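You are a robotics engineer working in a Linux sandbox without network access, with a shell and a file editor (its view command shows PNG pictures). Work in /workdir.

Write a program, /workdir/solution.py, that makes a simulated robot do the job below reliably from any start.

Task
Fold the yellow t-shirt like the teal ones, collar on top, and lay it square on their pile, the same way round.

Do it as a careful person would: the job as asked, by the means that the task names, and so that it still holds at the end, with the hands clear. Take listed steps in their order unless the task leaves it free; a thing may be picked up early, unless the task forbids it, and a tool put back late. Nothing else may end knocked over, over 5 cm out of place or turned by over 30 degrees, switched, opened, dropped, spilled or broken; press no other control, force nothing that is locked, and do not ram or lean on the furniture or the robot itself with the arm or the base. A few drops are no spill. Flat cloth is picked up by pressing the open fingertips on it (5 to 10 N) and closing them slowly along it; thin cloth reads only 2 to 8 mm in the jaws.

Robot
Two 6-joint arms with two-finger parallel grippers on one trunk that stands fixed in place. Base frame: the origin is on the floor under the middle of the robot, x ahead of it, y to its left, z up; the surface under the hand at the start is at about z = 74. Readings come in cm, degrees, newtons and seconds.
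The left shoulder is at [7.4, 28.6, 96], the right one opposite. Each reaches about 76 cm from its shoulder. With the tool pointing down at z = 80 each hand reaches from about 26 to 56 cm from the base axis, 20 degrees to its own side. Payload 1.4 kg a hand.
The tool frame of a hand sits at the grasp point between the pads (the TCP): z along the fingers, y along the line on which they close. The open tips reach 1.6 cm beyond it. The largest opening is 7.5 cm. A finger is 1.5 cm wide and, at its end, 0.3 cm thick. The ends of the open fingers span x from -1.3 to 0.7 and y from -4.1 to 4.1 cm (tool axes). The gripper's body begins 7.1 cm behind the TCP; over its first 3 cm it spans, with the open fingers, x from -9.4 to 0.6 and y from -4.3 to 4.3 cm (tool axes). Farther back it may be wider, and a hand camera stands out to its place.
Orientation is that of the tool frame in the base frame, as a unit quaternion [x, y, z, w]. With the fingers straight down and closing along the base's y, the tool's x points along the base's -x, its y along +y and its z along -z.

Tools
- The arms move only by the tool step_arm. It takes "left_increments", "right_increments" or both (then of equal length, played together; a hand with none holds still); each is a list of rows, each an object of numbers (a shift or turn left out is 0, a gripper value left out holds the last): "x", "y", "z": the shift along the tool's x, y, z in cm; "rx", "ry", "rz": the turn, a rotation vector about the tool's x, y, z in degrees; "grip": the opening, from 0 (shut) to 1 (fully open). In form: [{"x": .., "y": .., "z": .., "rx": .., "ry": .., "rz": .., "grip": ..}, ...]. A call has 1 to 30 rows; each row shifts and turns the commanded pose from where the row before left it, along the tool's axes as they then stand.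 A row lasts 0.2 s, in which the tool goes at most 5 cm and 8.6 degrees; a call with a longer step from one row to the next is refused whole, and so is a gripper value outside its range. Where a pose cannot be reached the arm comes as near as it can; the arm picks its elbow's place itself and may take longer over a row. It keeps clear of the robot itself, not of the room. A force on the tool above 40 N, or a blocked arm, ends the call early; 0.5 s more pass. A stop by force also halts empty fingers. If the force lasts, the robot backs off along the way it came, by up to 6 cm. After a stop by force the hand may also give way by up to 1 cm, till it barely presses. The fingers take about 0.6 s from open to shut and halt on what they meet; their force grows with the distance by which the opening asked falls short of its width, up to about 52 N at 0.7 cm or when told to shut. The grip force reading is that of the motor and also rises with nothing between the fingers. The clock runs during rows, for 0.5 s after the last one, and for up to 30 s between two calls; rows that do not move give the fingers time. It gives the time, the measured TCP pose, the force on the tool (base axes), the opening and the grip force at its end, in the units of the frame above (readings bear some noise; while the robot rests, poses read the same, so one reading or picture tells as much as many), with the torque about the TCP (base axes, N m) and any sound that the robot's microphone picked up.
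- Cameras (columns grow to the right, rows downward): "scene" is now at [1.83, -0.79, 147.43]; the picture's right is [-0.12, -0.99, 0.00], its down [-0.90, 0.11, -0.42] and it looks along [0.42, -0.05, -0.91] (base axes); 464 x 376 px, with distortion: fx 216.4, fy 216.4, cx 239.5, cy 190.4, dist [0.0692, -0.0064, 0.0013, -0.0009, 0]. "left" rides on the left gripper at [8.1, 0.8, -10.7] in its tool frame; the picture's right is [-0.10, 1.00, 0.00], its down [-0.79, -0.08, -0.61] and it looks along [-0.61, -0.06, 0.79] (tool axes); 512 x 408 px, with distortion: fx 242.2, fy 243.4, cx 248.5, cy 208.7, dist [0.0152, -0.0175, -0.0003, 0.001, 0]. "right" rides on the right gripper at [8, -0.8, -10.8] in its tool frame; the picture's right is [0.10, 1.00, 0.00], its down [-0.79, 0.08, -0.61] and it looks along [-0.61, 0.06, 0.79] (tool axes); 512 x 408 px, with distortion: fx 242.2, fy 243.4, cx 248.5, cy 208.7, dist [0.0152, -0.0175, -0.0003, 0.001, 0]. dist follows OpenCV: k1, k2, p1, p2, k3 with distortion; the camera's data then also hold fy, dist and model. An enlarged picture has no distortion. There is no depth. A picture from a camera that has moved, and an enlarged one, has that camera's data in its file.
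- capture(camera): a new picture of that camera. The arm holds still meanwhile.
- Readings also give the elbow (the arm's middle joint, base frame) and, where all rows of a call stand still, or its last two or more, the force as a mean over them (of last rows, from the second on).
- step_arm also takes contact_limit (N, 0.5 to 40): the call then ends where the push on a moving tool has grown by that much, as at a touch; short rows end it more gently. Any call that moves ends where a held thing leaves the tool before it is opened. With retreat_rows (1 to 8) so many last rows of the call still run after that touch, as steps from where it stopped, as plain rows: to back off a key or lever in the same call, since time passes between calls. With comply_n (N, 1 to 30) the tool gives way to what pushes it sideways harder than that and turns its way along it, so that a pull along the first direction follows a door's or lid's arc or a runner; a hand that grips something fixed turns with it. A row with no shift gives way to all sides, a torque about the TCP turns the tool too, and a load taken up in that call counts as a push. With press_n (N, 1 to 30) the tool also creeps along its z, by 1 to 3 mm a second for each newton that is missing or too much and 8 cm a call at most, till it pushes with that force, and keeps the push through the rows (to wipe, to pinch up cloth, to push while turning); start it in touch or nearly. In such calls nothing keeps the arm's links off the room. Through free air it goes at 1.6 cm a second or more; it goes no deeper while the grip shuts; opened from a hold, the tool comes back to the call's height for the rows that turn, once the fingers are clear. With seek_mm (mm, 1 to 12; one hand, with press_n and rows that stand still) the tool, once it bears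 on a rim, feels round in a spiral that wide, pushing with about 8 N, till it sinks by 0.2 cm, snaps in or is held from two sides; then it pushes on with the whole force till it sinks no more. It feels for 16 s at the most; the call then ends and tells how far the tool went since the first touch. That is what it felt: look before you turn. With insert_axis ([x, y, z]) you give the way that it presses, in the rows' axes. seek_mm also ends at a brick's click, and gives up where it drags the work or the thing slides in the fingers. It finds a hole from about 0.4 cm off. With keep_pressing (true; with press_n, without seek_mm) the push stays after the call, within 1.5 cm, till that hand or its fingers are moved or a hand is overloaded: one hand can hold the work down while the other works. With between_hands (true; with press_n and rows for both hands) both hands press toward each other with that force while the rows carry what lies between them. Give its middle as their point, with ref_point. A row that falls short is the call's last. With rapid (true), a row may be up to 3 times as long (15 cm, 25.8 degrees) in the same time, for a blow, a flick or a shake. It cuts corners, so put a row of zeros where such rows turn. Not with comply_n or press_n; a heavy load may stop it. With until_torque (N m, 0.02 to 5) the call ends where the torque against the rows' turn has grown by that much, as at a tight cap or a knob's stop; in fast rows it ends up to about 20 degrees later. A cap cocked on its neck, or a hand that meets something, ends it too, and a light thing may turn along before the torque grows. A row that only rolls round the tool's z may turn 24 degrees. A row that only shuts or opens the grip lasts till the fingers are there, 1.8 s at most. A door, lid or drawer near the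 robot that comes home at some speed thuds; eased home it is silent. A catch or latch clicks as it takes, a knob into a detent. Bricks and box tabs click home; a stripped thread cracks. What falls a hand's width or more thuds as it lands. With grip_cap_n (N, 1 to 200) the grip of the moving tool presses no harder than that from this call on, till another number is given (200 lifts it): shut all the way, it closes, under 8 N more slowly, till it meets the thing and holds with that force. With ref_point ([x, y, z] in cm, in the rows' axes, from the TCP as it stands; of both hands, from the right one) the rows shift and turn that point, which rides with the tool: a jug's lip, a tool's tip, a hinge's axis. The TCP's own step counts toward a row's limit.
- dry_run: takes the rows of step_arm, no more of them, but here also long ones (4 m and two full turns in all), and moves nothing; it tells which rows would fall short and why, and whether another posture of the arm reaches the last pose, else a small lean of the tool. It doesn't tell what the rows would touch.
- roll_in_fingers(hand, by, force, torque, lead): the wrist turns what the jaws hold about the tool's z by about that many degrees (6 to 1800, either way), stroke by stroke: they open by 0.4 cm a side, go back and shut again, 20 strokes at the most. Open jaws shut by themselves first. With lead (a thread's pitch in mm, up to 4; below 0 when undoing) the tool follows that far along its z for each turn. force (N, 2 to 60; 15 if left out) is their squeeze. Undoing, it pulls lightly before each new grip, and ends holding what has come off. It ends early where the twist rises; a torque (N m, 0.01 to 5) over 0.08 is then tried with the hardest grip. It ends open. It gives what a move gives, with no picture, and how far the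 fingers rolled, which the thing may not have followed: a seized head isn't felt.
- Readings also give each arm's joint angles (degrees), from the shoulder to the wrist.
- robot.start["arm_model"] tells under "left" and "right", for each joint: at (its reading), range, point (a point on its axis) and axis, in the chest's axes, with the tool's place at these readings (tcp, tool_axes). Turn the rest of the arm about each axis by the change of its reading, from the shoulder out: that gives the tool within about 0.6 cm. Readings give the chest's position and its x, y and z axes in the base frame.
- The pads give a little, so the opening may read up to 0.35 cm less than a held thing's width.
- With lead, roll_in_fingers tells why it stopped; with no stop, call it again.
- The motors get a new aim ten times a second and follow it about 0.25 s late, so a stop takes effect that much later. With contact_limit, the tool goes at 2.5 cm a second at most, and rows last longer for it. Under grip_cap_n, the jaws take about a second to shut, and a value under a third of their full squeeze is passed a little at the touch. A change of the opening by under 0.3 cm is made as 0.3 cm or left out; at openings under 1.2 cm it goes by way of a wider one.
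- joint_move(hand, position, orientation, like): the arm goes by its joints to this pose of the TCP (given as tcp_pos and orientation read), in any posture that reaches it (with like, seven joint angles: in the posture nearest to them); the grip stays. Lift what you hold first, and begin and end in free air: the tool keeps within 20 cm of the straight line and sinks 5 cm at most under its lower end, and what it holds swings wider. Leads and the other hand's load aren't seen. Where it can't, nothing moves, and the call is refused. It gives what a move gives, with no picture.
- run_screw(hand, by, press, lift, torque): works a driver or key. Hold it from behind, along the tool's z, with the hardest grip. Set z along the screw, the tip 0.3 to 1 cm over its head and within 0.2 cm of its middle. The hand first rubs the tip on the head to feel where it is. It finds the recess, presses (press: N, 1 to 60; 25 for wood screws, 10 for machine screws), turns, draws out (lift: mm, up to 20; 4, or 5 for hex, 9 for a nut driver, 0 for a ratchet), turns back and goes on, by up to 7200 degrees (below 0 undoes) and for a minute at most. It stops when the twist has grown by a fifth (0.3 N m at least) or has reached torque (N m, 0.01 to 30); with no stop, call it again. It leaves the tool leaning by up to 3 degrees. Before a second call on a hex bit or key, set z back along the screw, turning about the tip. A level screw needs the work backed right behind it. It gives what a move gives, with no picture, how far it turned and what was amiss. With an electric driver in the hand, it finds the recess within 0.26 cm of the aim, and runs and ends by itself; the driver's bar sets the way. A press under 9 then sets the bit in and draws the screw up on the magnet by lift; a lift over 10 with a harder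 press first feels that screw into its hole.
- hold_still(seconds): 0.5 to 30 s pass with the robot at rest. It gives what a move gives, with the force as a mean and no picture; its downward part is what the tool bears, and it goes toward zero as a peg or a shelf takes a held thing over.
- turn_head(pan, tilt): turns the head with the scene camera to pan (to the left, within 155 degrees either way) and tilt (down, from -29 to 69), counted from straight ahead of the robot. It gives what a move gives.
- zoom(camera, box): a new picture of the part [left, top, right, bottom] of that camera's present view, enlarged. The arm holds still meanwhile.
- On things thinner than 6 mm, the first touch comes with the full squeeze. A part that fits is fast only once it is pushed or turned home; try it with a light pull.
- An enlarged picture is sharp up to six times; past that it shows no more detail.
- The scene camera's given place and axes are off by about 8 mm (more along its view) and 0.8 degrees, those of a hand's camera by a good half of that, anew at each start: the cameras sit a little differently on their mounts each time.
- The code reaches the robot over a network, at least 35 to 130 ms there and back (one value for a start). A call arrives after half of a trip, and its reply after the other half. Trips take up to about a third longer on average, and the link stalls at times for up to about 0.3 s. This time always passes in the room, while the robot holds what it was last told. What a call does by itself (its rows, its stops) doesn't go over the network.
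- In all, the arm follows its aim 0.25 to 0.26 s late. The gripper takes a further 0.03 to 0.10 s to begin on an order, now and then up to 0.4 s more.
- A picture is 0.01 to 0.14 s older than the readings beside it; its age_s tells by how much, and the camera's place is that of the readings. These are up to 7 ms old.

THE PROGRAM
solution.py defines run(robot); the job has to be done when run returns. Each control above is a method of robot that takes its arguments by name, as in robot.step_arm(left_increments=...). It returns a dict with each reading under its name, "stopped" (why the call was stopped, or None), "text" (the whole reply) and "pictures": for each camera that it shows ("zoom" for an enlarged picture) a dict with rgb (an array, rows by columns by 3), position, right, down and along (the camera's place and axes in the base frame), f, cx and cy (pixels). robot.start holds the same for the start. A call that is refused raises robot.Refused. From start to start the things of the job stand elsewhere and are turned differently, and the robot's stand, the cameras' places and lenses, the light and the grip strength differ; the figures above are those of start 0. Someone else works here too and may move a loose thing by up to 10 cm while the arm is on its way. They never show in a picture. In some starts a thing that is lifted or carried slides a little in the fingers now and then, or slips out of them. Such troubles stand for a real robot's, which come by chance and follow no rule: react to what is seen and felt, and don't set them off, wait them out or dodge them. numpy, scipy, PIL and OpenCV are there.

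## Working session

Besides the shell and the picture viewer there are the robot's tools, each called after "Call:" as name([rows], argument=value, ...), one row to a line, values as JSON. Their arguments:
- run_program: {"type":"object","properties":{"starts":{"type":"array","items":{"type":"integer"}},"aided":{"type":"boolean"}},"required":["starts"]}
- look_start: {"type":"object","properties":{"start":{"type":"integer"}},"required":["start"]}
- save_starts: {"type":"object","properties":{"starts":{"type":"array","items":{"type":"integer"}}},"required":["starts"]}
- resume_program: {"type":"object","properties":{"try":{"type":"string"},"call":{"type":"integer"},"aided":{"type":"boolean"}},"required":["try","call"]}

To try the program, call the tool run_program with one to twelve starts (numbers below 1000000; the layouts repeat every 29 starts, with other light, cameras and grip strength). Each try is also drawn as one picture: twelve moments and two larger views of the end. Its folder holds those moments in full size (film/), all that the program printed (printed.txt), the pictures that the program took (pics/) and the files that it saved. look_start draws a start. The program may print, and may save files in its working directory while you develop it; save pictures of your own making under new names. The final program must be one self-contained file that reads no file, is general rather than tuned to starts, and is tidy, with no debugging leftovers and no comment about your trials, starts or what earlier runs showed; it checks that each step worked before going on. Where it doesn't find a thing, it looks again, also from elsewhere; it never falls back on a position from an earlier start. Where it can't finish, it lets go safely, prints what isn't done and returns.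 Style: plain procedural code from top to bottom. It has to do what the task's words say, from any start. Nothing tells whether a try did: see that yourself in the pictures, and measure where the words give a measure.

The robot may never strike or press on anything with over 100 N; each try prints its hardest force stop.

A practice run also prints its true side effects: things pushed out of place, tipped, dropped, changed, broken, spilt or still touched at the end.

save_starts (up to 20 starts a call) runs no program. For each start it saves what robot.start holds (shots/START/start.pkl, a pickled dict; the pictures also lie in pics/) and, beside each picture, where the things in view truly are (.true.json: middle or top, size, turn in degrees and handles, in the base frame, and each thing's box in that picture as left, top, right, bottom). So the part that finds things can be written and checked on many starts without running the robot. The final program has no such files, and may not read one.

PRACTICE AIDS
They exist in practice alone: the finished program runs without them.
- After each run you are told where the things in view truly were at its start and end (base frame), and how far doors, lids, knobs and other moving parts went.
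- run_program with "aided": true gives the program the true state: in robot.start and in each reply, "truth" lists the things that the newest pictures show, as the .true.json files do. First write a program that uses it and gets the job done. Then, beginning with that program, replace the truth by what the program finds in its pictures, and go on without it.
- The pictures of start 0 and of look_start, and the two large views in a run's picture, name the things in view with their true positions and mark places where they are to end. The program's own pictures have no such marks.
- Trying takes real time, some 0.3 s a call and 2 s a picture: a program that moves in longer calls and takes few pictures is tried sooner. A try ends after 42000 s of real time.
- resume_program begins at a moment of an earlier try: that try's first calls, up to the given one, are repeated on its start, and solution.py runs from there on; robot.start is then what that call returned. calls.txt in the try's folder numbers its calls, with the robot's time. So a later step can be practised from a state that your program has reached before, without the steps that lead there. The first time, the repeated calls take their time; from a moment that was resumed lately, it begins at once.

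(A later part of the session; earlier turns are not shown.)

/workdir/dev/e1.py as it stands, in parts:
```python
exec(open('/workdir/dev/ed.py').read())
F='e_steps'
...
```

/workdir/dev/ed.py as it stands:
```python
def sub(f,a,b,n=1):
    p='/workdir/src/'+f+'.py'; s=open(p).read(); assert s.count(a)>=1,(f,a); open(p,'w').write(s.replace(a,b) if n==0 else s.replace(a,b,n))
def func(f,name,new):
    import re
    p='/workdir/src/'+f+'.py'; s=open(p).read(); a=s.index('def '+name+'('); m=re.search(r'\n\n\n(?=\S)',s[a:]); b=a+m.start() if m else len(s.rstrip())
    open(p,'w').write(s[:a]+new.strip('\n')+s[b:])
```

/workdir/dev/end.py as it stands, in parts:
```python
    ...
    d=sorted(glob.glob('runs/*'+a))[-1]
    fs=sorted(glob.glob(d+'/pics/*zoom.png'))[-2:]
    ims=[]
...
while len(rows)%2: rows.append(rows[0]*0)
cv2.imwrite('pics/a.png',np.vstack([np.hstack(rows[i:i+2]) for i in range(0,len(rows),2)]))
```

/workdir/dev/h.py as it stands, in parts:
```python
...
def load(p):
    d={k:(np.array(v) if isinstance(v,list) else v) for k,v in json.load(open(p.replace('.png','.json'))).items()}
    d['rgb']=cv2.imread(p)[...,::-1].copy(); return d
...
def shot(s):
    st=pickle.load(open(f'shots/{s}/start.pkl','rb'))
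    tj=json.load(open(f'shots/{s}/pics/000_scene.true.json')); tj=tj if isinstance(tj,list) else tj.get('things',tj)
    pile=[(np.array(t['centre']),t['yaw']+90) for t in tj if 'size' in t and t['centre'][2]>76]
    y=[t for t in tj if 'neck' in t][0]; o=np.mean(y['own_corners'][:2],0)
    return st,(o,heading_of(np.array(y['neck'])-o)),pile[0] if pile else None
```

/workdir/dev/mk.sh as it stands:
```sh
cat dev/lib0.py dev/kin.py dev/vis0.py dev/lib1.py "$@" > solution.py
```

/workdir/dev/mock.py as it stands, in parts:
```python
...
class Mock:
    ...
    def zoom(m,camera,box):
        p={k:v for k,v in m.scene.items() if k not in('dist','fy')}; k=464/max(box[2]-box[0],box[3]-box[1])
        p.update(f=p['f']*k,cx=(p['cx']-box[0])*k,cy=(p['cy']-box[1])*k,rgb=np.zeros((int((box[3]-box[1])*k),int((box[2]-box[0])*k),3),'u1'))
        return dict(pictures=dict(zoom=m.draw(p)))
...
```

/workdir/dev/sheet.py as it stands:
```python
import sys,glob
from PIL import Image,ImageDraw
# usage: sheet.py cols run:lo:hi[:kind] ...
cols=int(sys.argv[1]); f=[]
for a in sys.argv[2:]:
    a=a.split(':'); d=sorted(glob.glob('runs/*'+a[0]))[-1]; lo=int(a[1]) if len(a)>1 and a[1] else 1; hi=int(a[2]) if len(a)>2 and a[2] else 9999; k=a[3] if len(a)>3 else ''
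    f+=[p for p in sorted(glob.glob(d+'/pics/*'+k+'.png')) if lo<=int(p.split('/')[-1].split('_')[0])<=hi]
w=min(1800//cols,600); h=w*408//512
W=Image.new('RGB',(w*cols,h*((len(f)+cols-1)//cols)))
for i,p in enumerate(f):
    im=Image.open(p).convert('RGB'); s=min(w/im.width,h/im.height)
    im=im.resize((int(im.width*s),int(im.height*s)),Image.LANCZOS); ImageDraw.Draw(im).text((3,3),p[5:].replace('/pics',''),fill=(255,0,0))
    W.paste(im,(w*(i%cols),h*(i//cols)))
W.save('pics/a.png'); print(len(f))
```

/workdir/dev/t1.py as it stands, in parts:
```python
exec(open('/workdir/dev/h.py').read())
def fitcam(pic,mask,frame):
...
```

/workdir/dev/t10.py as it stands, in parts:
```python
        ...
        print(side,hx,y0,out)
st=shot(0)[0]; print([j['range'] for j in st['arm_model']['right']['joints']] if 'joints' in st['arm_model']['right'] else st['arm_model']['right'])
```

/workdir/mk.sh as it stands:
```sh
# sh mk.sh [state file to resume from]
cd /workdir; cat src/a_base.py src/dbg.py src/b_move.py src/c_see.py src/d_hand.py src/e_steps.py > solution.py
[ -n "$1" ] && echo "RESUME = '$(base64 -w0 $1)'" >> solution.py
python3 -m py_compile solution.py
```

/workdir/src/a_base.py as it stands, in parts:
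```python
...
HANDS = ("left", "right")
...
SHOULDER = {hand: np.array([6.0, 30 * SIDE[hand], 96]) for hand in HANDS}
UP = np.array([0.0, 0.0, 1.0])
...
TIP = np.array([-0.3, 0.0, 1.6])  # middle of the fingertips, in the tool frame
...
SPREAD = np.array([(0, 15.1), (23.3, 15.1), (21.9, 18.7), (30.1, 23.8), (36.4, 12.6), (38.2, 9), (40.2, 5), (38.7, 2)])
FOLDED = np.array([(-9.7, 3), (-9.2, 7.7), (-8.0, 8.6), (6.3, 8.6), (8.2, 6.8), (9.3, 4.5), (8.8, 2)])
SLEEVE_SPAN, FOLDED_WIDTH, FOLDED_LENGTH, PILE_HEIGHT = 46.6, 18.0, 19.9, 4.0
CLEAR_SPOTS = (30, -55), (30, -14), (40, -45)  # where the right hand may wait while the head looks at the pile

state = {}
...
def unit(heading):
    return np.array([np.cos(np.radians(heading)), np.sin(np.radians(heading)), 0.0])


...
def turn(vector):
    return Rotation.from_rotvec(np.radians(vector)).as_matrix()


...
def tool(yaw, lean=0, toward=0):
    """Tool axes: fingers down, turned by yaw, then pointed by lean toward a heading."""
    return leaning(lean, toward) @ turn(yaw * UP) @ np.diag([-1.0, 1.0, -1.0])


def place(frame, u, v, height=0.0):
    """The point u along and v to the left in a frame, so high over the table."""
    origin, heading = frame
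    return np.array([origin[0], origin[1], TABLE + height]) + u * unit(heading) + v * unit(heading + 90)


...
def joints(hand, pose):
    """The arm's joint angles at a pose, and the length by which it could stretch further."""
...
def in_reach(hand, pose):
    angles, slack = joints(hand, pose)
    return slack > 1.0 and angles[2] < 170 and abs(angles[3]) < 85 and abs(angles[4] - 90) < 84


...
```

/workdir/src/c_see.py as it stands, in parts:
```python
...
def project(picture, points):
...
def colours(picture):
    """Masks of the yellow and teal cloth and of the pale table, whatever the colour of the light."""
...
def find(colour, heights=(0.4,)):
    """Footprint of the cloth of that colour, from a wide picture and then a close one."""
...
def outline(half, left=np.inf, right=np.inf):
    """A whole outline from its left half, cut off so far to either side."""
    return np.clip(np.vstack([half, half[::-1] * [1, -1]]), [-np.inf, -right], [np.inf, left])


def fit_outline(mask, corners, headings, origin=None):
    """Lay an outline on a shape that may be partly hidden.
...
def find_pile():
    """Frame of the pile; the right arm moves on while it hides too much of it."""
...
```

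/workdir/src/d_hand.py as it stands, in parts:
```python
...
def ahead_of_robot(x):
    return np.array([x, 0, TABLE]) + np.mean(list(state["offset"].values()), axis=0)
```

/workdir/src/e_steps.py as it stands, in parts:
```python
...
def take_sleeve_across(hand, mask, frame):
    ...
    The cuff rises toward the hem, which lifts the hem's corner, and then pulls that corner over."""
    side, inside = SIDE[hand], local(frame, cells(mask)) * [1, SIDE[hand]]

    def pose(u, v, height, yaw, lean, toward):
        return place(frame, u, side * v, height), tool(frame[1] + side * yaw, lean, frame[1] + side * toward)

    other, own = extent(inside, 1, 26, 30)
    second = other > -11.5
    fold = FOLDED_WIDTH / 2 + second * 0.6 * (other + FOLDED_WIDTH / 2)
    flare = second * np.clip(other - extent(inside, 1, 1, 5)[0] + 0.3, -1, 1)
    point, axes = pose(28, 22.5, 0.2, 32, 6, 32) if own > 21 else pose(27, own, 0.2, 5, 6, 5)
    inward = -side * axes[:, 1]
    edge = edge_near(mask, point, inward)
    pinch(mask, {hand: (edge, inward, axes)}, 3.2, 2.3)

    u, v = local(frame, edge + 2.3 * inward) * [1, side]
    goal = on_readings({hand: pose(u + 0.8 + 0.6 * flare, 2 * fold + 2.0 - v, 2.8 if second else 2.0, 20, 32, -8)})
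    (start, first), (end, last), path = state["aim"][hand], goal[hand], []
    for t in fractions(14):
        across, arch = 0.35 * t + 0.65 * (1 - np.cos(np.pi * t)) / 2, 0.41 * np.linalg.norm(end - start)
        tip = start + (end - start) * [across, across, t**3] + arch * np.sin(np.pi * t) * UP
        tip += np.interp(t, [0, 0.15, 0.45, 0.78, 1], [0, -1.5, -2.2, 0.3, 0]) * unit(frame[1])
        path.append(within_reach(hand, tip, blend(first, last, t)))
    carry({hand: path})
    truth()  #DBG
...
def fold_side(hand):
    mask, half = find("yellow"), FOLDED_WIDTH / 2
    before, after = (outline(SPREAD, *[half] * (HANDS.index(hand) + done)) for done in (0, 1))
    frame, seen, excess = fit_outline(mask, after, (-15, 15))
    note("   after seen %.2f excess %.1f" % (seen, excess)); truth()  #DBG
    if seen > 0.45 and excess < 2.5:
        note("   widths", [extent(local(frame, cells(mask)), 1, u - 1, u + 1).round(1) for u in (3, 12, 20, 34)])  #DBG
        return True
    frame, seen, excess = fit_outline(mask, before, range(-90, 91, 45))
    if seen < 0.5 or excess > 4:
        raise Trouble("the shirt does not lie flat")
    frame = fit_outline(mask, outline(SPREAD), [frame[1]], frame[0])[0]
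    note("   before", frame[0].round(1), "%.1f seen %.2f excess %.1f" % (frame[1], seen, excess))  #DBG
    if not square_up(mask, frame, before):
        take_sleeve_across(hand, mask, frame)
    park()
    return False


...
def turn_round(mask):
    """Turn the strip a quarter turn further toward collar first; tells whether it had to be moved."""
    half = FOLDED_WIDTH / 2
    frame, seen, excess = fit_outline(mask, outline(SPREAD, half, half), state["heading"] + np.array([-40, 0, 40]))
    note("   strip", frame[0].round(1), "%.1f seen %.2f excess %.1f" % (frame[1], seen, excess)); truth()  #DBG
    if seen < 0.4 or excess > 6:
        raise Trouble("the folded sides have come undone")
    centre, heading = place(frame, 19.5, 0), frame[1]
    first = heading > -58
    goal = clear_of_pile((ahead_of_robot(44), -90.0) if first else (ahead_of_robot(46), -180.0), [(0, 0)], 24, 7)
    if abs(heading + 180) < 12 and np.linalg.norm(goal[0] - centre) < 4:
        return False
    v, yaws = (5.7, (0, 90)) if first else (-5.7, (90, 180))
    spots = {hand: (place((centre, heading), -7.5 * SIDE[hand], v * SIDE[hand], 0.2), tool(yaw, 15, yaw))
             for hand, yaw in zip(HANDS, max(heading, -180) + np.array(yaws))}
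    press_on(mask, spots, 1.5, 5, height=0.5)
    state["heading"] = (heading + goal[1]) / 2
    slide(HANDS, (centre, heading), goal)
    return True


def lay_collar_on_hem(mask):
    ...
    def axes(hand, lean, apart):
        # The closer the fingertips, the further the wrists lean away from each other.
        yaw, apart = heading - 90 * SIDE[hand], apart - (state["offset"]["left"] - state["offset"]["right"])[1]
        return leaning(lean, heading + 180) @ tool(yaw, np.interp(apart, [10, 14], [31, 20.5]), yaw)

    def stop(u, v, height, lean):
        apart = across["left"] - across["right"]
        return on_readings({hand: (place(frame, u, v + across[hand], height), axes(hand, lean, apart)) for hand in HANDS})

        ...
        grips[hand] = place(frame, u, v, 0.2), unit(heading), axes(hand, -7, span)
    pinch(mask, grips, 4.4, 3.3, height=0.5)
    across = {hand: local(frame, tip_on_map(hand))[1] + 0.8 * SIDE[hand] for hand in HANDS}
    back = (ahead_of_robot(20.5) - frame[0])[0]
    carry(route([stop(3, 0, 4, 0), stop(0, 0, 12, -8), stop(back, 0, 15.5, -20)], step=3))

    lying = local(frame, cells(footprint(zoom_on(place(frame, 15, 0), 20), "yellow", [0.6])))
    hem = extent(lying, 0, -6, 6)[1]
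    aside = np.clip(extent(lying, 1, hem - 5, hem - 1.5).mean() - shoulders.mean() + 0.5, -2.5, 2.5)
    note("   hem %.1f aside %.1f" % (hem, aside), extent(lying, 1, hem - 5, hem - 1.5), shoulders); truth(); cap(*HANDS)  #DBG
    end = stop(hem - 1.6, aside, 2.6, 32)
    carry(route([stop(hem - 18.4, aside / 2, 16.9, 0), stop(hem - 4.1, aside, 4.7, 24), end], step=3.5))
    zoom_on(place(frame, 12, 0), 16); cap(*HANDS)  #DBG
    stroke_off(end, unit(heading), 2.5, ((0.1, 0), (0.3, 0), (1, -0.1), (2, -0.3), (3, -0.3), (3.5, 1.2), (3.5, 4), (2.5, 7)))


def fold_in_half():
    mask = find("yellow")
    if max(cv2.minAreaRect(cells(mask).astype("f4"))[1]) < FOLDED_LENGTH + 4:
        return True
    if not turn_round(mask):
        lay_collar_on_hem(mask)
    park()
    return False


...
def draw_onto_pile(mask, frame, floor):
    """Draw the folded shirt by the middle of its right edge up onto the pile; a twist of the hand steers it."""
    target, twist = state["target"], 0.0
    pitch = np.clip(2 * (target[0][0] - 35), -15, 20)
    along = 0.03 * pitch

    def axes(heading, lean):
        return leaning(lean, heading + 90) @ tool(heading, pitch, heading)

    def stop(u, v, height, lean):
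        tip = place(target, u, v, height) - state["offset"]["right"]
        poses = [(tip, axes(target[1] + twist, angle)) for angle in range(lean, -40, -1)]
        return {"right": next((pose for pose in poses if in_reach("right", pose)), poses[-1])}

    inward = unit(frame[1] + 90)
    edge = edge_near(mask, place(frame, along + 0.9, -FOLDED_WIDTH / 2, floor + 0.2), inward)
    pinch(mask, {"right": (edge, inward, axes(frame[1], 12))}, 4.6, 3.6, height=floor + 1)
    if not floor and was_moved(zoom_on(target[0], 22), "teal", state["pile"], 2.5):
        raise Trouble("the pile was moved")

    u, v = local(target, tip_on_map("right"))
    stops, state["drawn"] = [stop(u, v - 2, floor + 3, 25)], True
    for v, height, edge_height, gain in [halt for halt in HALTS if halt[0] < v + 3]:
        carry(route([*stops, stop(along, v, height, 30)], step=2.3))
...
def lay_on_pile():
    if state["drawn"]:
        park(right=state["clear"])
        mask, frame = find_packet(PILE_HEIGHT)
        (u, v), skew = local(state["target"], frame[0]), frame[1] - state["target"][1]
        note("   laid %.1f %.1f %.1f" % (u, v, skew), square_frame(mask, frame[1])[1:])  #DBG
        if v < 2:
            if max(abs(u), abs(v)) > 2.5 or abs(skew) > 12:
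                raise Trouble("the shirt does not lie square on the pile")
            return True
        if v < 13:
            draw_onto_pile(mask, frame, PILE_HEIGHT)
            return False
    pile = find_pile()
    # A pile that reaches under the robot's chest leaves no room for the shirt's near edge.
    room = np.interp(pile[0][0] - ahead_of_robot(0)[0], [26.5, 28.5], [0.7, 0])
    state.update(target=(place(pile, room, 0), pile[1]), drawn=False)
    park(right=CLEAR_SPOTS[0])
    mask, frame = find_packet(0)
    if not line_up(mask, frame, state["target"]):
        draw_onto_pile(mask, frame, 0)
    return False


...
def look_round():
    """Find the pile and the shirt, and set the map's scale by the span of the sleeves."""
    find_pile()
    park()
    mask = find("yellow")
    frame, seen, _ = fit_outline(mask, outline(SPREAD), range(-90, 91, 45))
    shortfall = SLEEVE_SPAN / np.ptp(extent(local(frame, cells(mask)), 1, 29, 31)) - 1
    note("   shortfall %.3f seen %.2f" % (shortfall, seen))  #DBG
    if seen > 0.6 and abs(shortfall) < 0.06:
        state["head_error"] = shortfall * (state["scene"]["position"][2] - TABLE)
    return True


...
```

```bash
cd /workdir; cat > dev/m.py <<'E'
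# measure the end: m.py run:x,y,yaw (true top teal at the end) ...
exec(open('/workdir/dev/h.py').read())
def fixed(pic,e):
    R=turn(e[3:]); return {**pic,'position':pic['position']+e[:3],**{k:R@pic[k] for k in ('right','down','along')}}
def rim(pic,col):
    m=colours(pic); lab,n=ndimage.label(ndimage.binary_opening(m[col],iterations=2)); c=ndimage.binary_fill_holes(lab==1+np.argmax(np.bincount(lab.ravel())[1:]))
    ok=ndimage.binary_dilation(ndimage.binary_opening(m['pale']|(m['teal'] if col=='yellow' else False),iterations=2),iterations=5)
    return np.argwhere(c&~ndimage.binary_erosion(c,border_value=1)&ok)[:,::-1].astype(float),c
def calibrate(d):
    s=int(d.split('start')[-1])%29; tj=json.load(open(f'shots/{s}/pics/000_scene.true.json')); tj=tj if isinstance(tj,list) else tj.get('things',tj)
    if sum('size' in t for t in tj)<2:
        for s2 in (s,s+29,s+58):
            for c in ('scene','right'):
                f=f'shots/{s2}/pics/000_{c}.true.json'
                if os.path.exists(f):
                    t2=json.load(open(f)); t2=t2 if isinstance(t2,list) else t2.get('things',t2)
                    if sum('size' in t for t in t2)==2: tj=[t for t in tj if 'size' not in t]+[t for t in t2 if 'size' in t]
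    fr=shot(s)[1]; zs=[load(p) for p in sorted(glob.glob(d+'/pics/*zoom.png'))[:5]]
    mid=lambda p,c: colours(p)[c][p['rgb'].shape[0]//2,p['rgb'].shape[1]//2]
    py=[p for p in zs if mid(p,'yellow')][0]; pt=max([p for p in zs if mid(p,'teal')],key=lambda p: colours(p)['teal'].sum()/p['f']**2)
    sets=[(py,rim(py,'yellow')[0][::8],[np.array([place(fr,u,v,.2) for u,v in outline(SPREAD)])]),
          (pt,rim(pt,'teal')[0][::8],[np.array([place((t['centre'],t['yaw']+90),u,v,t['centre'][2]-74+h) for u,v in outline(FOLDED)*1.035+[.15,0]]) for t in tj if 'size' in t for h in (-.5,.4)])]
    def res(e):
        r=[]
        for pic,px,polys in sets:
            P=[project(fixed(pic,e),q).astype('f4') for q in polys]; k=85/pic['f']
            r+=[max(cv2.pointPolygonTest(q,tuple(x),True) for q in P)*k/.3 for x in px]
        r=np.array(r); return np.r_[.5*np.sign(r)*np.sqrt(np.log1p((r/S)**2))*S,e/[.8,.8,1.6,.8,.8,.8]]
    e=np.zeros(6)
    for S in (8,2,1): e=optimize.least_squares(lambda x:res(x-1),e+1,diff_step=2e-2,max_nfev=15).x-1
    return e
if __name__=='__main__':
  ims=[]
  for a in sys.argv[1:]:
    a=a.split(':'); d=sorted(glob.glob('runs/*'+a[0]))[-1]; x,y,w=map(float,a[1].split(',')); fr=(np.array([x,y,74]),w+90)
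    e=calibrate(sorted(glob.glob('runs/*'+a[2]))[-1] if len(a)>2 else d); pic=fixed(load(sorted(glob.glob(d+'/pics/*zoom.png'))[-1]),e)
    s=16; U,V=np.meshgrid(15-np.arange(30*s)/s,15-np.arange(30*s)/s,indexing='ij')
    def view(z,img):
        uv=project(pic,fr[0]+U[...,None]*unit(fr[1])+V[...,None]*unit(fr[1]+90)+z*UP).astype('f4'); return cv2.remap(img,uv[...,0],uv[...,1],cv2.INTER_LINEAR)
    c=rim(pic,'yellow')[1].astype('f4'); m=(view(4.7,c)>.5)&(view(5.5,c)>.5); im=view(5.2,pic['rgb'])
    u,v=U[m],V[m]; ul,vl=np.percentile(u,[.1,99.9]),np.percentile(v,[.1,99.9])
    rows=[(V[i][m[i]].min(),V[i][m[i]].max()) for i in range(len(m)) if m[i].sum()>8*s]; cols=[(U[:,j][m[:,j]].min(),U[:,j][m[:,j]].max()) for j in range(len(m)) if m[:,j].sum()>8*s]
    vm,um=np.median(rows,0),np.median(cols,0); r=cv2.minAreaRect(np.c_[u,v].astype('f4')); ang=(r[2]+45)%90-45
    print(d[5:],'cam',e.round(1),'\n   outer u %.1f..%.1f (%.1f) v %.1f..%.1f (%.1f) | median u %.1f..%.1f (%.1f) v %.1f..%.1f (%.1f) | turn %.0f fill %.2f'%(*ul,np.ptp(ul),*vl,np.ptp(vl),*um,np.ptp(um),*vm,np.ptp(vm),ang,m.sum()/s/s/np.prod(r[1])))
    cv2.rectangle(im,(int(6*s),int(5.05*s)),(int(24*s),int(24.95*s)),(0,0,255),1); im[m&~ndimage.binary_erosion(m)]=(255,0,0)
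    cv2.putText(im,d[5:],(2,12),0,.45,(255,0,0)); ims.append(im)
  n=min(4,len(ims))
  while len(ims)%n: ims.append(ims[0]*0)
  cv2.imwrite('pics/a.png',np.vstack([np.hstack(ims[i:i+n]) for i in range(0,len(ims),n)])[...,::-1])
E
python3 dev/m.py 037_start109:27,-40.9,-96 037_start116:30.7,-47.8,-123 037_start127:48.8,-39.4,-94 037_start151:45,-47.2,-61 037_start132:43.8,-34,-124
```

```text
037_start109 cam [ 1.   0.7 -1.2 -0.2 -0.6  0.3] 
   outer u -8.4..10.6 (19.0) v -9.6..9.8 (19.3) | median u -8.1..9.5 (17.6) v -9.3..9.7 (19.0) | turn 0 fill 0.87
037_start116 cam [ 0.1  0.   1.8 -0.8  0.3 -0.1] 
   outer u -10.1..8.8 (18.9) v -9.4..9.9 (19.2) | median u -9.9..7.8 (17.7) v -8.8..9.4 (18.2) | turn -4 fill 0.90
037_start127 cam [-0.2  0.2 -1.1 -0.2 -1.  -0.6] 
   outer u -10.7..8.4 (19.1) v -9.4..10.7 (20.1) | median u -10.6..7.4 (18.1) v -8.3..10.4 (18.7) | turn -4 fill 0.87
037_start151 cam [-0.8 -0.2  1.9  0.2 -0.2 -0.2] 
   outer u -10.1..8.5 (18.6) v -11.1..9.3 (20.4) | median u -9.8..8.2 (18.0) v -10.8..9.2 (20.0) | turn 0 fill 0.90
037_start132 cam [ 0.3  0.7 -0.3 -1.3 -0.2  1. ] 
   outer u -10.7..8.2 (18.9) v -8.6..9.9 (18.5) | median u -10.5..7.6 (18.1) v -8.3..9.9 (18.2) | turn 1 fill 0.90
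```

View /workdir/pics/a.png

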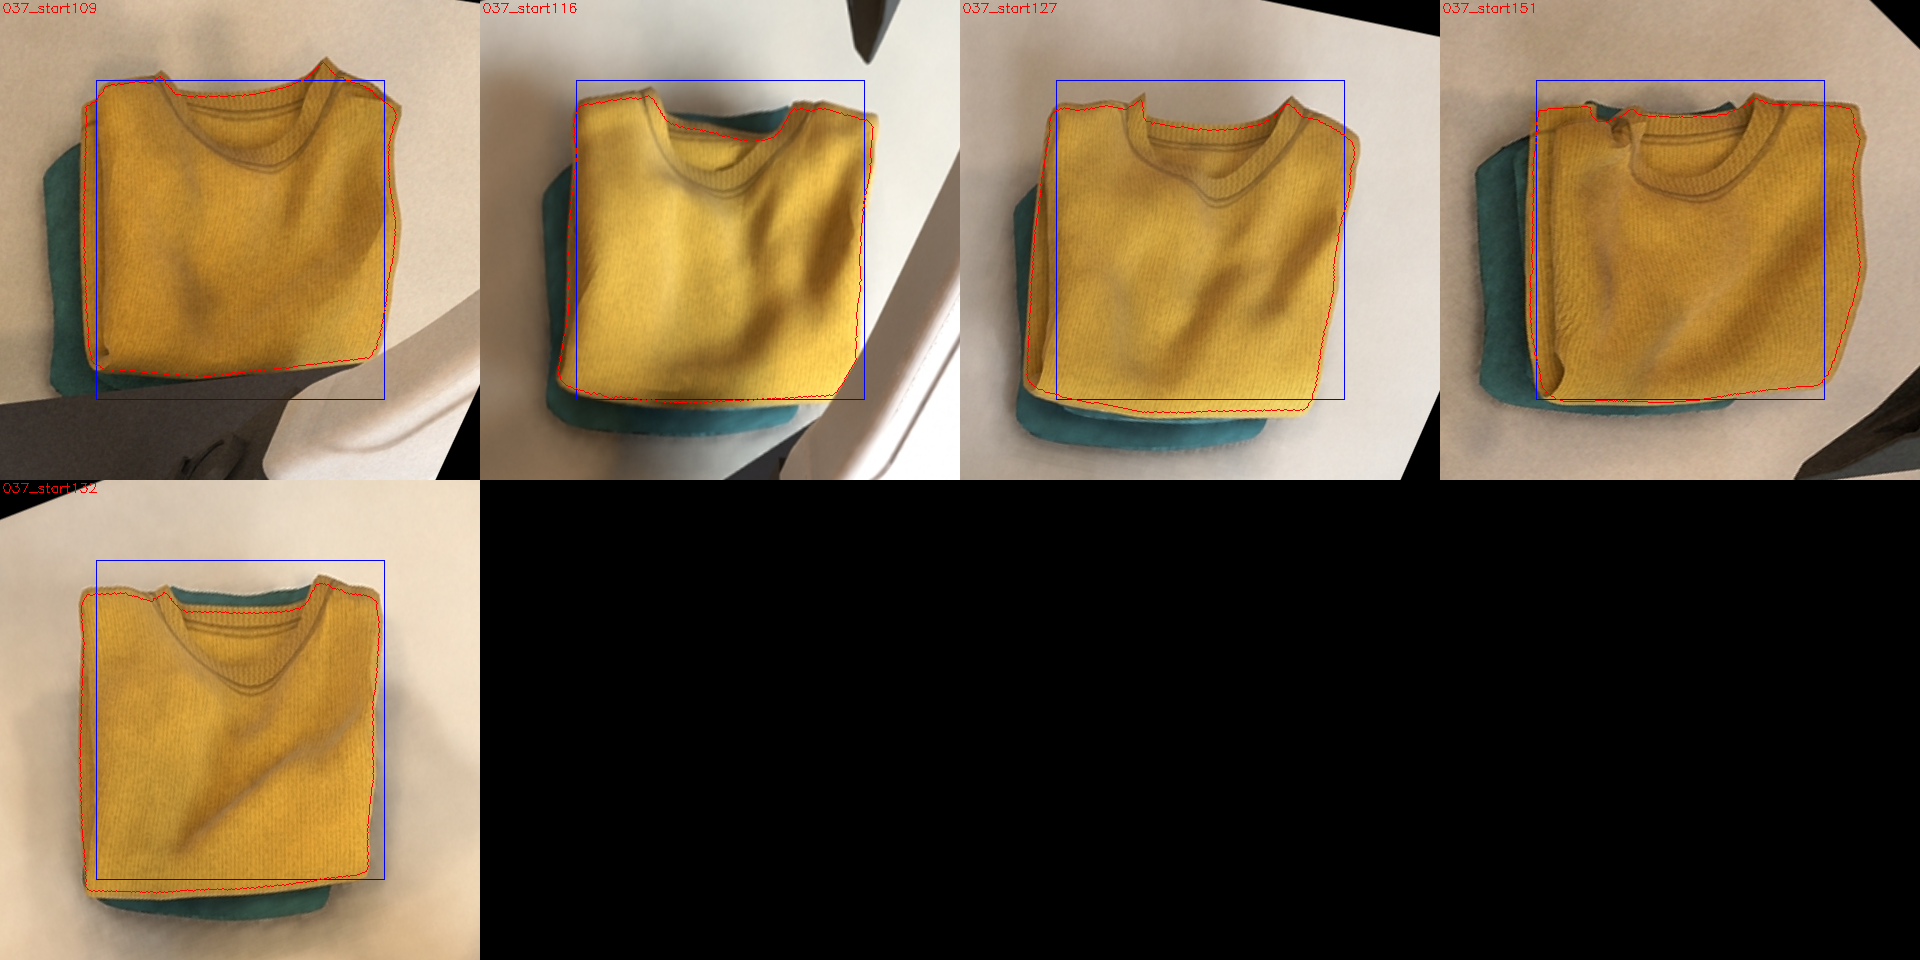

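```bash
cd /workdir; for r in 034_start107 034_start113 034_start114 034_start122 037_start109 037_start116 037_start127 037_start151 037_start132; do for h in l r; do echo "$r $h: $(grep " pinch $h \| slide $h " runs/$r/log.txt | sed 's/\[ */[/' | awk '{gsub(/\]/,"",$7); if ($7<77) printf "%s:%s ", substr($3,1,1), $7}')"; done; done; grep -n "2 \* fold\|FOLDED_WIDTH + " old/e_steps_v3.py; grep "carry l\|stroke_off l" runs/037_start116/log.txt | head -2; python3 dev/sheet.py 4 037_start116:28:45
```

```text
034_start107 l: s:74.26 p:74. s:74.49 s:74.68 p:74.26 
034_start107 r: s:74.67 p:74.18 s:74.47 s:74.52 p:75.14 s:74.74 s:74.99 p:74.48 
034_start113 l: s:74.49 p:74.14 s:74.77 s:74.88 p:74.93 
034_start113 r: s:74.42 p:74.17 s:74.52 s:74.48 p:75. s:75.13 p:74.73 
034_start114 l: p:74.14 s:74.89 s:74.77 p:74.91 
034_start114 r: p:74.06 s:74.38 s:74.38 p:74.75 s:74.86 p:74.55 
034_start122 l: s:74.23 p:74.25 s:74.87 s:74.84 p:75.07 
034_start122 r: s:74.71 p:74.34 s:74.53 s:74.58 p:75.19 s:75.04 s:75.21 s:75.12 s:75.13 s:75.14 s:75.18 s:75.2 s:75.16 
037_start109 l: s:74.49 p:74.09 s:74.91 s:74.93 p:74.65 
037_start109 r: s:74.55 p:74.18 s:74.43 s:74.47 p:74.74 s:74.79 p:74.74 
037_start116 l: s:74.71 p:73.98 s:74.91 s:74.95 p:75.16 
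037_start116 r: s:74.54 p:74.19 s:74.42 s:74.45 p:74.62 s:74.63 p:74.77 
037_start127 l: s:74.41 p:74.15 s:74.83 s:74.95 p:74.79 
037_start127 r: s:74.25 p:74.15 s:74.49 s:74.48 p:75.07 s:74.78 p:75.18 
037_start151 l: s:74.2 p:74.24 s:75.07 s:74.94 p:75.06 
037_start151 r: s:74.68 p:74.36 s:74.52 s:74.55 p:75.38 s:74.93 p:75.11 
037_start132 l: s:74.19 p:74.1 s:74.51 s:74.47 p:74.33 
037_start132 r: s:74.38 p:74.12 s:74.51 s:74.49 p:74.6 s:75.06 p:74.68 
39:    goal = on_readings({hand: pose(u + 0.3, 2 * fold + 2.0 - v, 2.0, 14, 32, -10)})
  410  29.8 carry l [54.33 -0.56 76.05] err [0.01 0.06 0.05] 0.5deg F [-0.6, 0.8, 0.9] gap 0.32 50.4 
  456  32.1 stroke_off l [54.37 -3.58 82.75] err [-0.01  0.03 -0.25] 0.6deg F [-1.4, 1.7, -1.4] gap 2.32 0.0 
8
```

View /workdir/pics/a.png

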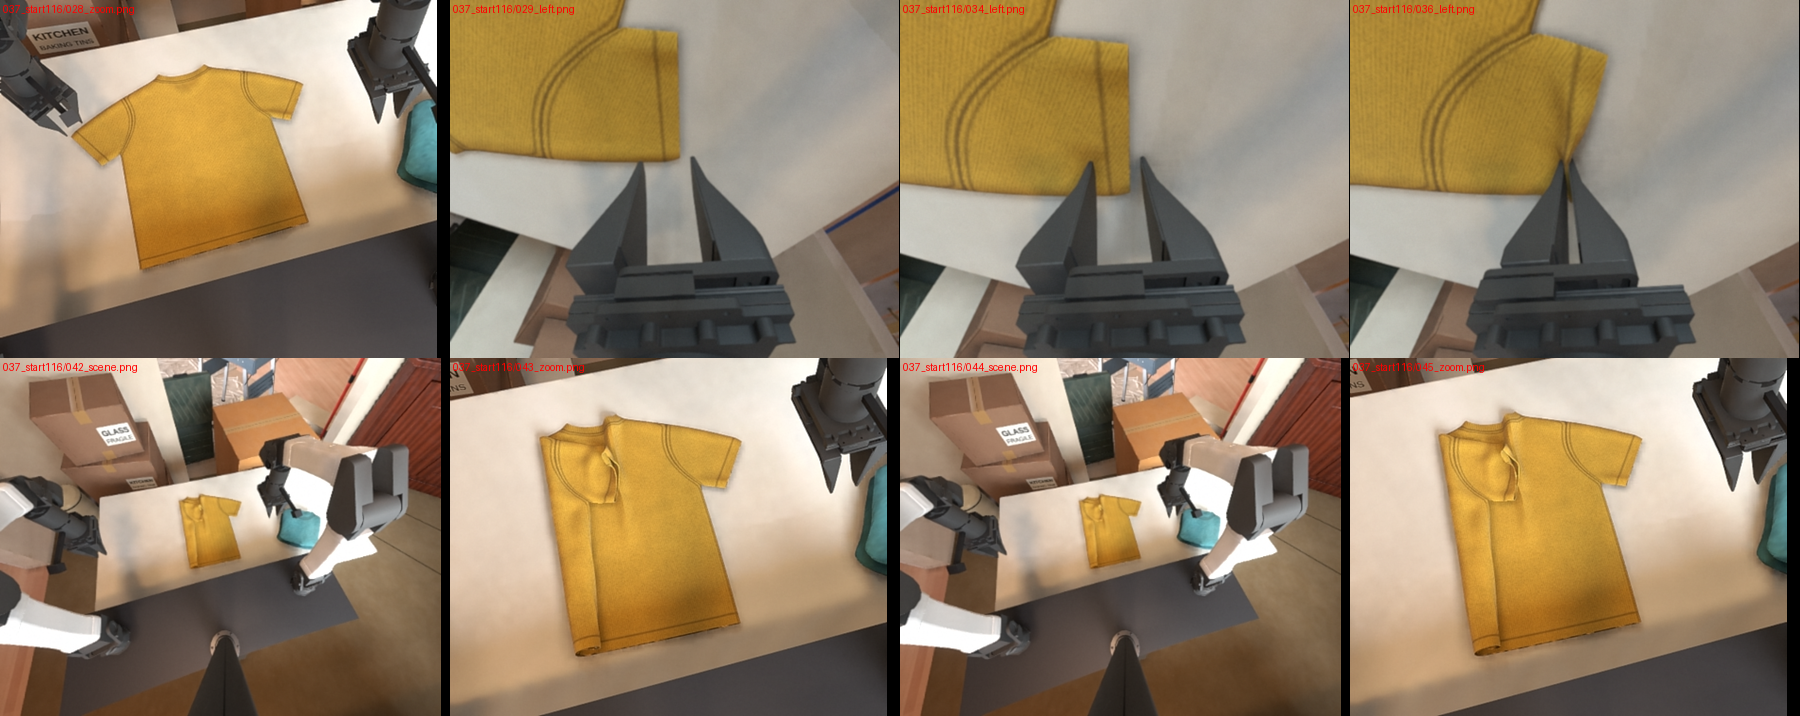

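```bash
cd /workdir; cat > dev/shadow.py <<'E'
exec(open('/workdir/dev/h.py').read())
def caps(tip,axes):
    a,_=joints('right',(tip,axes)); out=unit(a[0]); S=SHOULDER['right']+2*out; E=S+26.4*(np.sin(np.radians(a[1]))*out+np.cos(np.radians(a[1]))*UP)
    W=tip-axes@(TIP+[4.41,0,16.64]); 
    return [(SHOULDER['right']-8*UP,S,4.5),(S,E,3.6),(E,E+.1,5),(E+4*UP,W+7*UP,3.5),(W+7*UP,W-7*UP,4),(W-8*UP,tip+4*UP,4.5),(tip+axes@[0,4,0],tip+axes@[0,-4,0],1),(W-7*UP,tip+axes@[8,0,-12.4],2)],a
def hidden(P,C,eye=np.array([1.8,-1,147.4])):
    t=np.linspace(0,.8,70)[:,None,None]; Q=P+(eye-P)*t; h=np.zeros(len(P),bool)
    for a,b,r in C:
        s=np.clip((Q-a)@(b-a)/((b-a)@(b-a)),0,1); h|=(np.linalg.norm(Q-a-s[...,None]*(b-a),axis=-1)<r).any(0)
    return h
piles={}
for s in range(69):
    for c in ('scene','right'):
        f=f'shots/{s}/pics/000_{c}.true.json'
        if os.path.exists(f):
            tj=json.load(open(f)); tj=tj if isinstance(tj,list) else tj.get('things',tj)
            for t in tj:
                if 'size' in t and t['centre'][2]>76: piles[s%29]=(np.array(t['centre']),t['yaw']+90)
print({k:(*v[0][:2].round().astype(int).tolist(),int(v[1])) for k,v in sorted(piles.items())})
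ring=[(u,v) for u in (-10,10) for v in np.linspace(-9,9,7)]+[(u,v) for v in (-9,9) for u in np.linspace(-10,10,7)]
for spot in [(30,-55,17),(24,-48,17),(24,-48,24),(22,-55,17),(20,-52,17),(20,-52,22),(17,-56,17),(17,-56,20),(14,-58,20),(20,-60,17),(22,-50,22)]:
    C,a=caps(np.array(spot,float)+[0,0,74],tool(0))
    h={k:hidden(np.array([place(f,u,v,4) for u,v in ring]),C).mean() for k,f in piles.items()}
    print(spot,a.round(),in_reach('right',(np.array(spot,float)+[0,0,74],tool(0))),{k:round(float(v),2) for k,v in sorted(h.items()) if v>0.02})
E
python3 dev/shadow.py
```

```text
{0: (32, -46, -32), 1: (42, -40, -10), 2: (36, -46, -16), 3: (34, -38, -21), 4: (33, -35, -2), 5: (31, -44, -2), 6: (44, -46, 29), 7: (34, -34, 7), 8: (46, -34, -15), 9: (37, -34, -6), 10: (26, -50, 1), 11: (49, -39, -3), 12: (32, -48, 4), 13: (38, -48, 30), 14: (28, -55, 5), 15: (38, -51, -8), 16: (45, -33, -36), 17: (31, -40, -6), 18: (41, -35, 2), 19: (39, -50, 13), 20: (38, -56, -30), 21: (29, -52, 5), 22: (27, -40, -5), 23: (27, -43, -3), 24: (32, -41, 5), 25: (45, -41, 17), 26: (26, -29, 3), 27: (41, -45, 38), 28: (30, -46, -26)}
(30, -55, 17) [-42.  24.  88.  68.  90. -42.] True {0: 0.07, 5: 0.07, 10: 0.32, 12: 0.07, 14: 0.43, 20: 0.21, 21: 0.29, 22: 0.11, 23: 0.18, 28: 0.11}
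(24, -48, 17) [-39.   4. 113.  63.  90. -39.] True {0: 0.14, 10: 0.36, 12: 0.07, 13: 0.14, 14: 0.46, 15: 0.18, 19: 0.18, 20: 0.29, 21: 0.29, 22: 0.07, 23: 0.11, 28: 0.21}
(24, -48, 24) [-39.   3.  98.  79.  90. -39.] True {10: 0.25, 13: 0.07, 14: 0.29, 20: 0.18, 21: 0.18, 22: 0.07, 23: 0.11, 28: 0.07}
(22, -55, 17) [-51.  12. 104.  64.  90. -51.] True {10: 0.25, 14: 0.29, 21: 0.14, 22: 0.07, 23: 0.11, 28: 0.07}
(20, -52, 17) [-51.   4. 113.  63.  90. -51.] True {10: 0.25, 14: 0.29, 20: 0.07, 21: 0.14, 23: 0.07}
(20, -52, 22) [-51.   3. 103.  75.  90. -51.] True {10: 0.21, 14: 0.21, 21: 0.11, 23: 0.07}
(17, -56, 17) [-60.   8. 109.  64.  90. -60.] True {10: 0.18, 14: 0.14, 21: 0.07, 23: 0.07}
(17, -56, 20) [-60.   6. 103.  70.  90. -60.] True {10: 0.18, 14: 0.14, 21: 0.07, 23: 0.07}
(14, -58, 20) [-67.   7. 102.  70.  90. -67.] True {10: 0.14, 14: 0.11}
(20, -60, 17) [-59.  18.  96.  66.  90. -59.] True {10: 0.21, 14: 0.21, 21: 0.14, 23: 0.07}
(22, -50, 22) [-45.   3. 103.  75.  90. -45.] True {10: 0.21, 14: 0.21, 20: 0.04, 21: 0.18, 22: 0.07, 23: 0.07}
```

```bash
cd /workdir; cp src/e_steps.py old/e_steps_v4.py; python3 - <<'E'
import pickle
st=pickle.load(open('shots/0/start.pkl','rb')); m=st['arm_model']['right']
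print([ (j['range']) for j in m['joints']] if 'joints' in m else m)
exec(open('dev/ed.py').read())
sub('a_base','CLEAR_SPOTS = (30, -55), (30, -14), (40, -45)  # where the right hand may wait while the head looks at the pile',
 'STRIP_HALF = 8.7  # from the middle to a side fold; the shirt widens a little as it is drawn onto the pile\nCLEAR_SPOTS = (30, -55), (17, -58), (30, -14), (40, -45)  # where the right hand waits while the head looks at the pile')
sub('e_steps','fold = FOLDED_WIDTH / 2 + second * 0.6 * (other + FOLDED_WIDTH / 2)','fold = STRIP_HALF + second * 0.6 * (other + STRIP_HALF)')
sub('e_steps','pose(u + 0.8 + 0.6 * flare, 2 * fold + 2.0 - v, 2.8 if second else 2.0, 20, 32, -8)','pose(u + 0.7 + 0.6 * flare, 2 * fold + 2.0 - v, 2.7, 19, 32, -8)')
sub('e_steps','''    mask, half = find("yellow"), FOLDED_WIDTH / 2
    before, after = (outline(SPREAD, *[half] * (HANDS.index(hand) + done)) for done in (0, 1))''','''    mask = find("yellow")
    before, after = (outline(SPREAD, *[STRIP_HALF] * (HANDS.index(hand) + done)) for done in (0, 1))''')
sub('e_steps','''    half = FOLDED_WIDTH / 2
    frame, seen, excess = fit_outline(mask, outline(SPREAD, half, half), state["heading"] + np.array([-40, 0, 40]))''','''    strip = outline(SPREAD, STRIP_HALF, STRIP_HALF)
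    frame, seen, excess = fit_outline(mask, strip, state["heading"] + np.array([-40, 0, 40]))''')
sub('e_steps','if seen > 0.45 and excess < 2.5:','if seen > 0.45 and excess < 2.8:')
sub('e_steps','shoulders.mean() + 0.5, -2.5, 2.5)','shoulders.mean() + 0.7, -3, 3)')
sub('e_steps','end = stop(hem - 1.6, aside, 2.6, 32)','end = stop(hem - 0.6, aside, 2.8, 32)')
sub('e_steps','stop(hem - 18.4, aside / 2, 16.9, 0), stop(hem - 4.1, aside, 4.7, 24)','stop(hem - 18, aside / 2, 17.2, 0), stop(hem - 3.3, aside, 4.9, 24)')
sub('e_steps','    along = 0.03 * pitch\n','    along = np.interp(pitch, [-12, 20], [-0.4, 1.6])\n')
sub('e_steps','place(frame, along + 0.9, -FOLDED_WIDTH / 2, floor + 0.2)','place(frame, 0.9 + 0.03 * pitch, -FOLDED_WIDTH / 2, floor + 0.2)')
sub('e_steps','''    pile = find_pile()
    # A pile that reaches under the robot's chest leaves no room for the shirt's near edge.
    room = np.interp(pile[0][0] - ahead_of_robot(0)[0], [26.5, 28.5], [0.7, 0])
    state.update(target=(place(pile, room, 0), pile[1]), drawn=False)
''','''    state.update(target=find_pile(), drawn=False)
''')
E
sh mk.sh; python3 dev/mock.py 0 14 10 11 2>&1 | tail -5
```

```text
{'at': [25.07, 5.55, 0.0, 94.19, 80.1, 89.78, 25.06], 'range': [[-148.0, 173.0], [-88.0, 118.0], [0.0, 0.0], [2.0, 175.0], [-88.0, 88.0], [2.0, 178.0], [-118.0, 118.0]], 'point': [[6.0, -30.0, -4.09], [7.81, -29.15, 0.0], [7.81, -29.15, 0.0], [10.12, -28.07, 26.28], [32.92, -17.41, 28.05], [36.51, -15.73, 20.66], [32.94, -17.38, 17.12]], 'axis': [[0.0, 0.0, 1.0], [-0.4237, 0.9058, 0.0], [0.0, 0.0, 0.0], [-0.4237, 0.9058, 0.0], [-0.4237, 0.9058, 0.0], [-0.9058, -0.4237, -0.0029], [0.001, 0.0047, -1.0]], 'slides': [False, False, False, False, False, False, False], 'tcp': [28.55, -17.32, 4.01], 'tool_axes': [[-1.0, -0.0002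, -0.001], [-0.0002, 1.0, 0.0047], [0.001, 0.0047, -1.0]]}
0 stage 4 clock 122 cpu 10.9 [-0.2 -2.1] -0.0 
14 stage 4 clock 123 cpu 11.3 [-0.3 -2.2] 0.3 
10 stage 4 clock 121 cpu 11.6 [-0.3 -2.2] -0.4 
11 stage 4 clock 123 cpu 11.3 [ 0.5 -2.2] -0.3 
```

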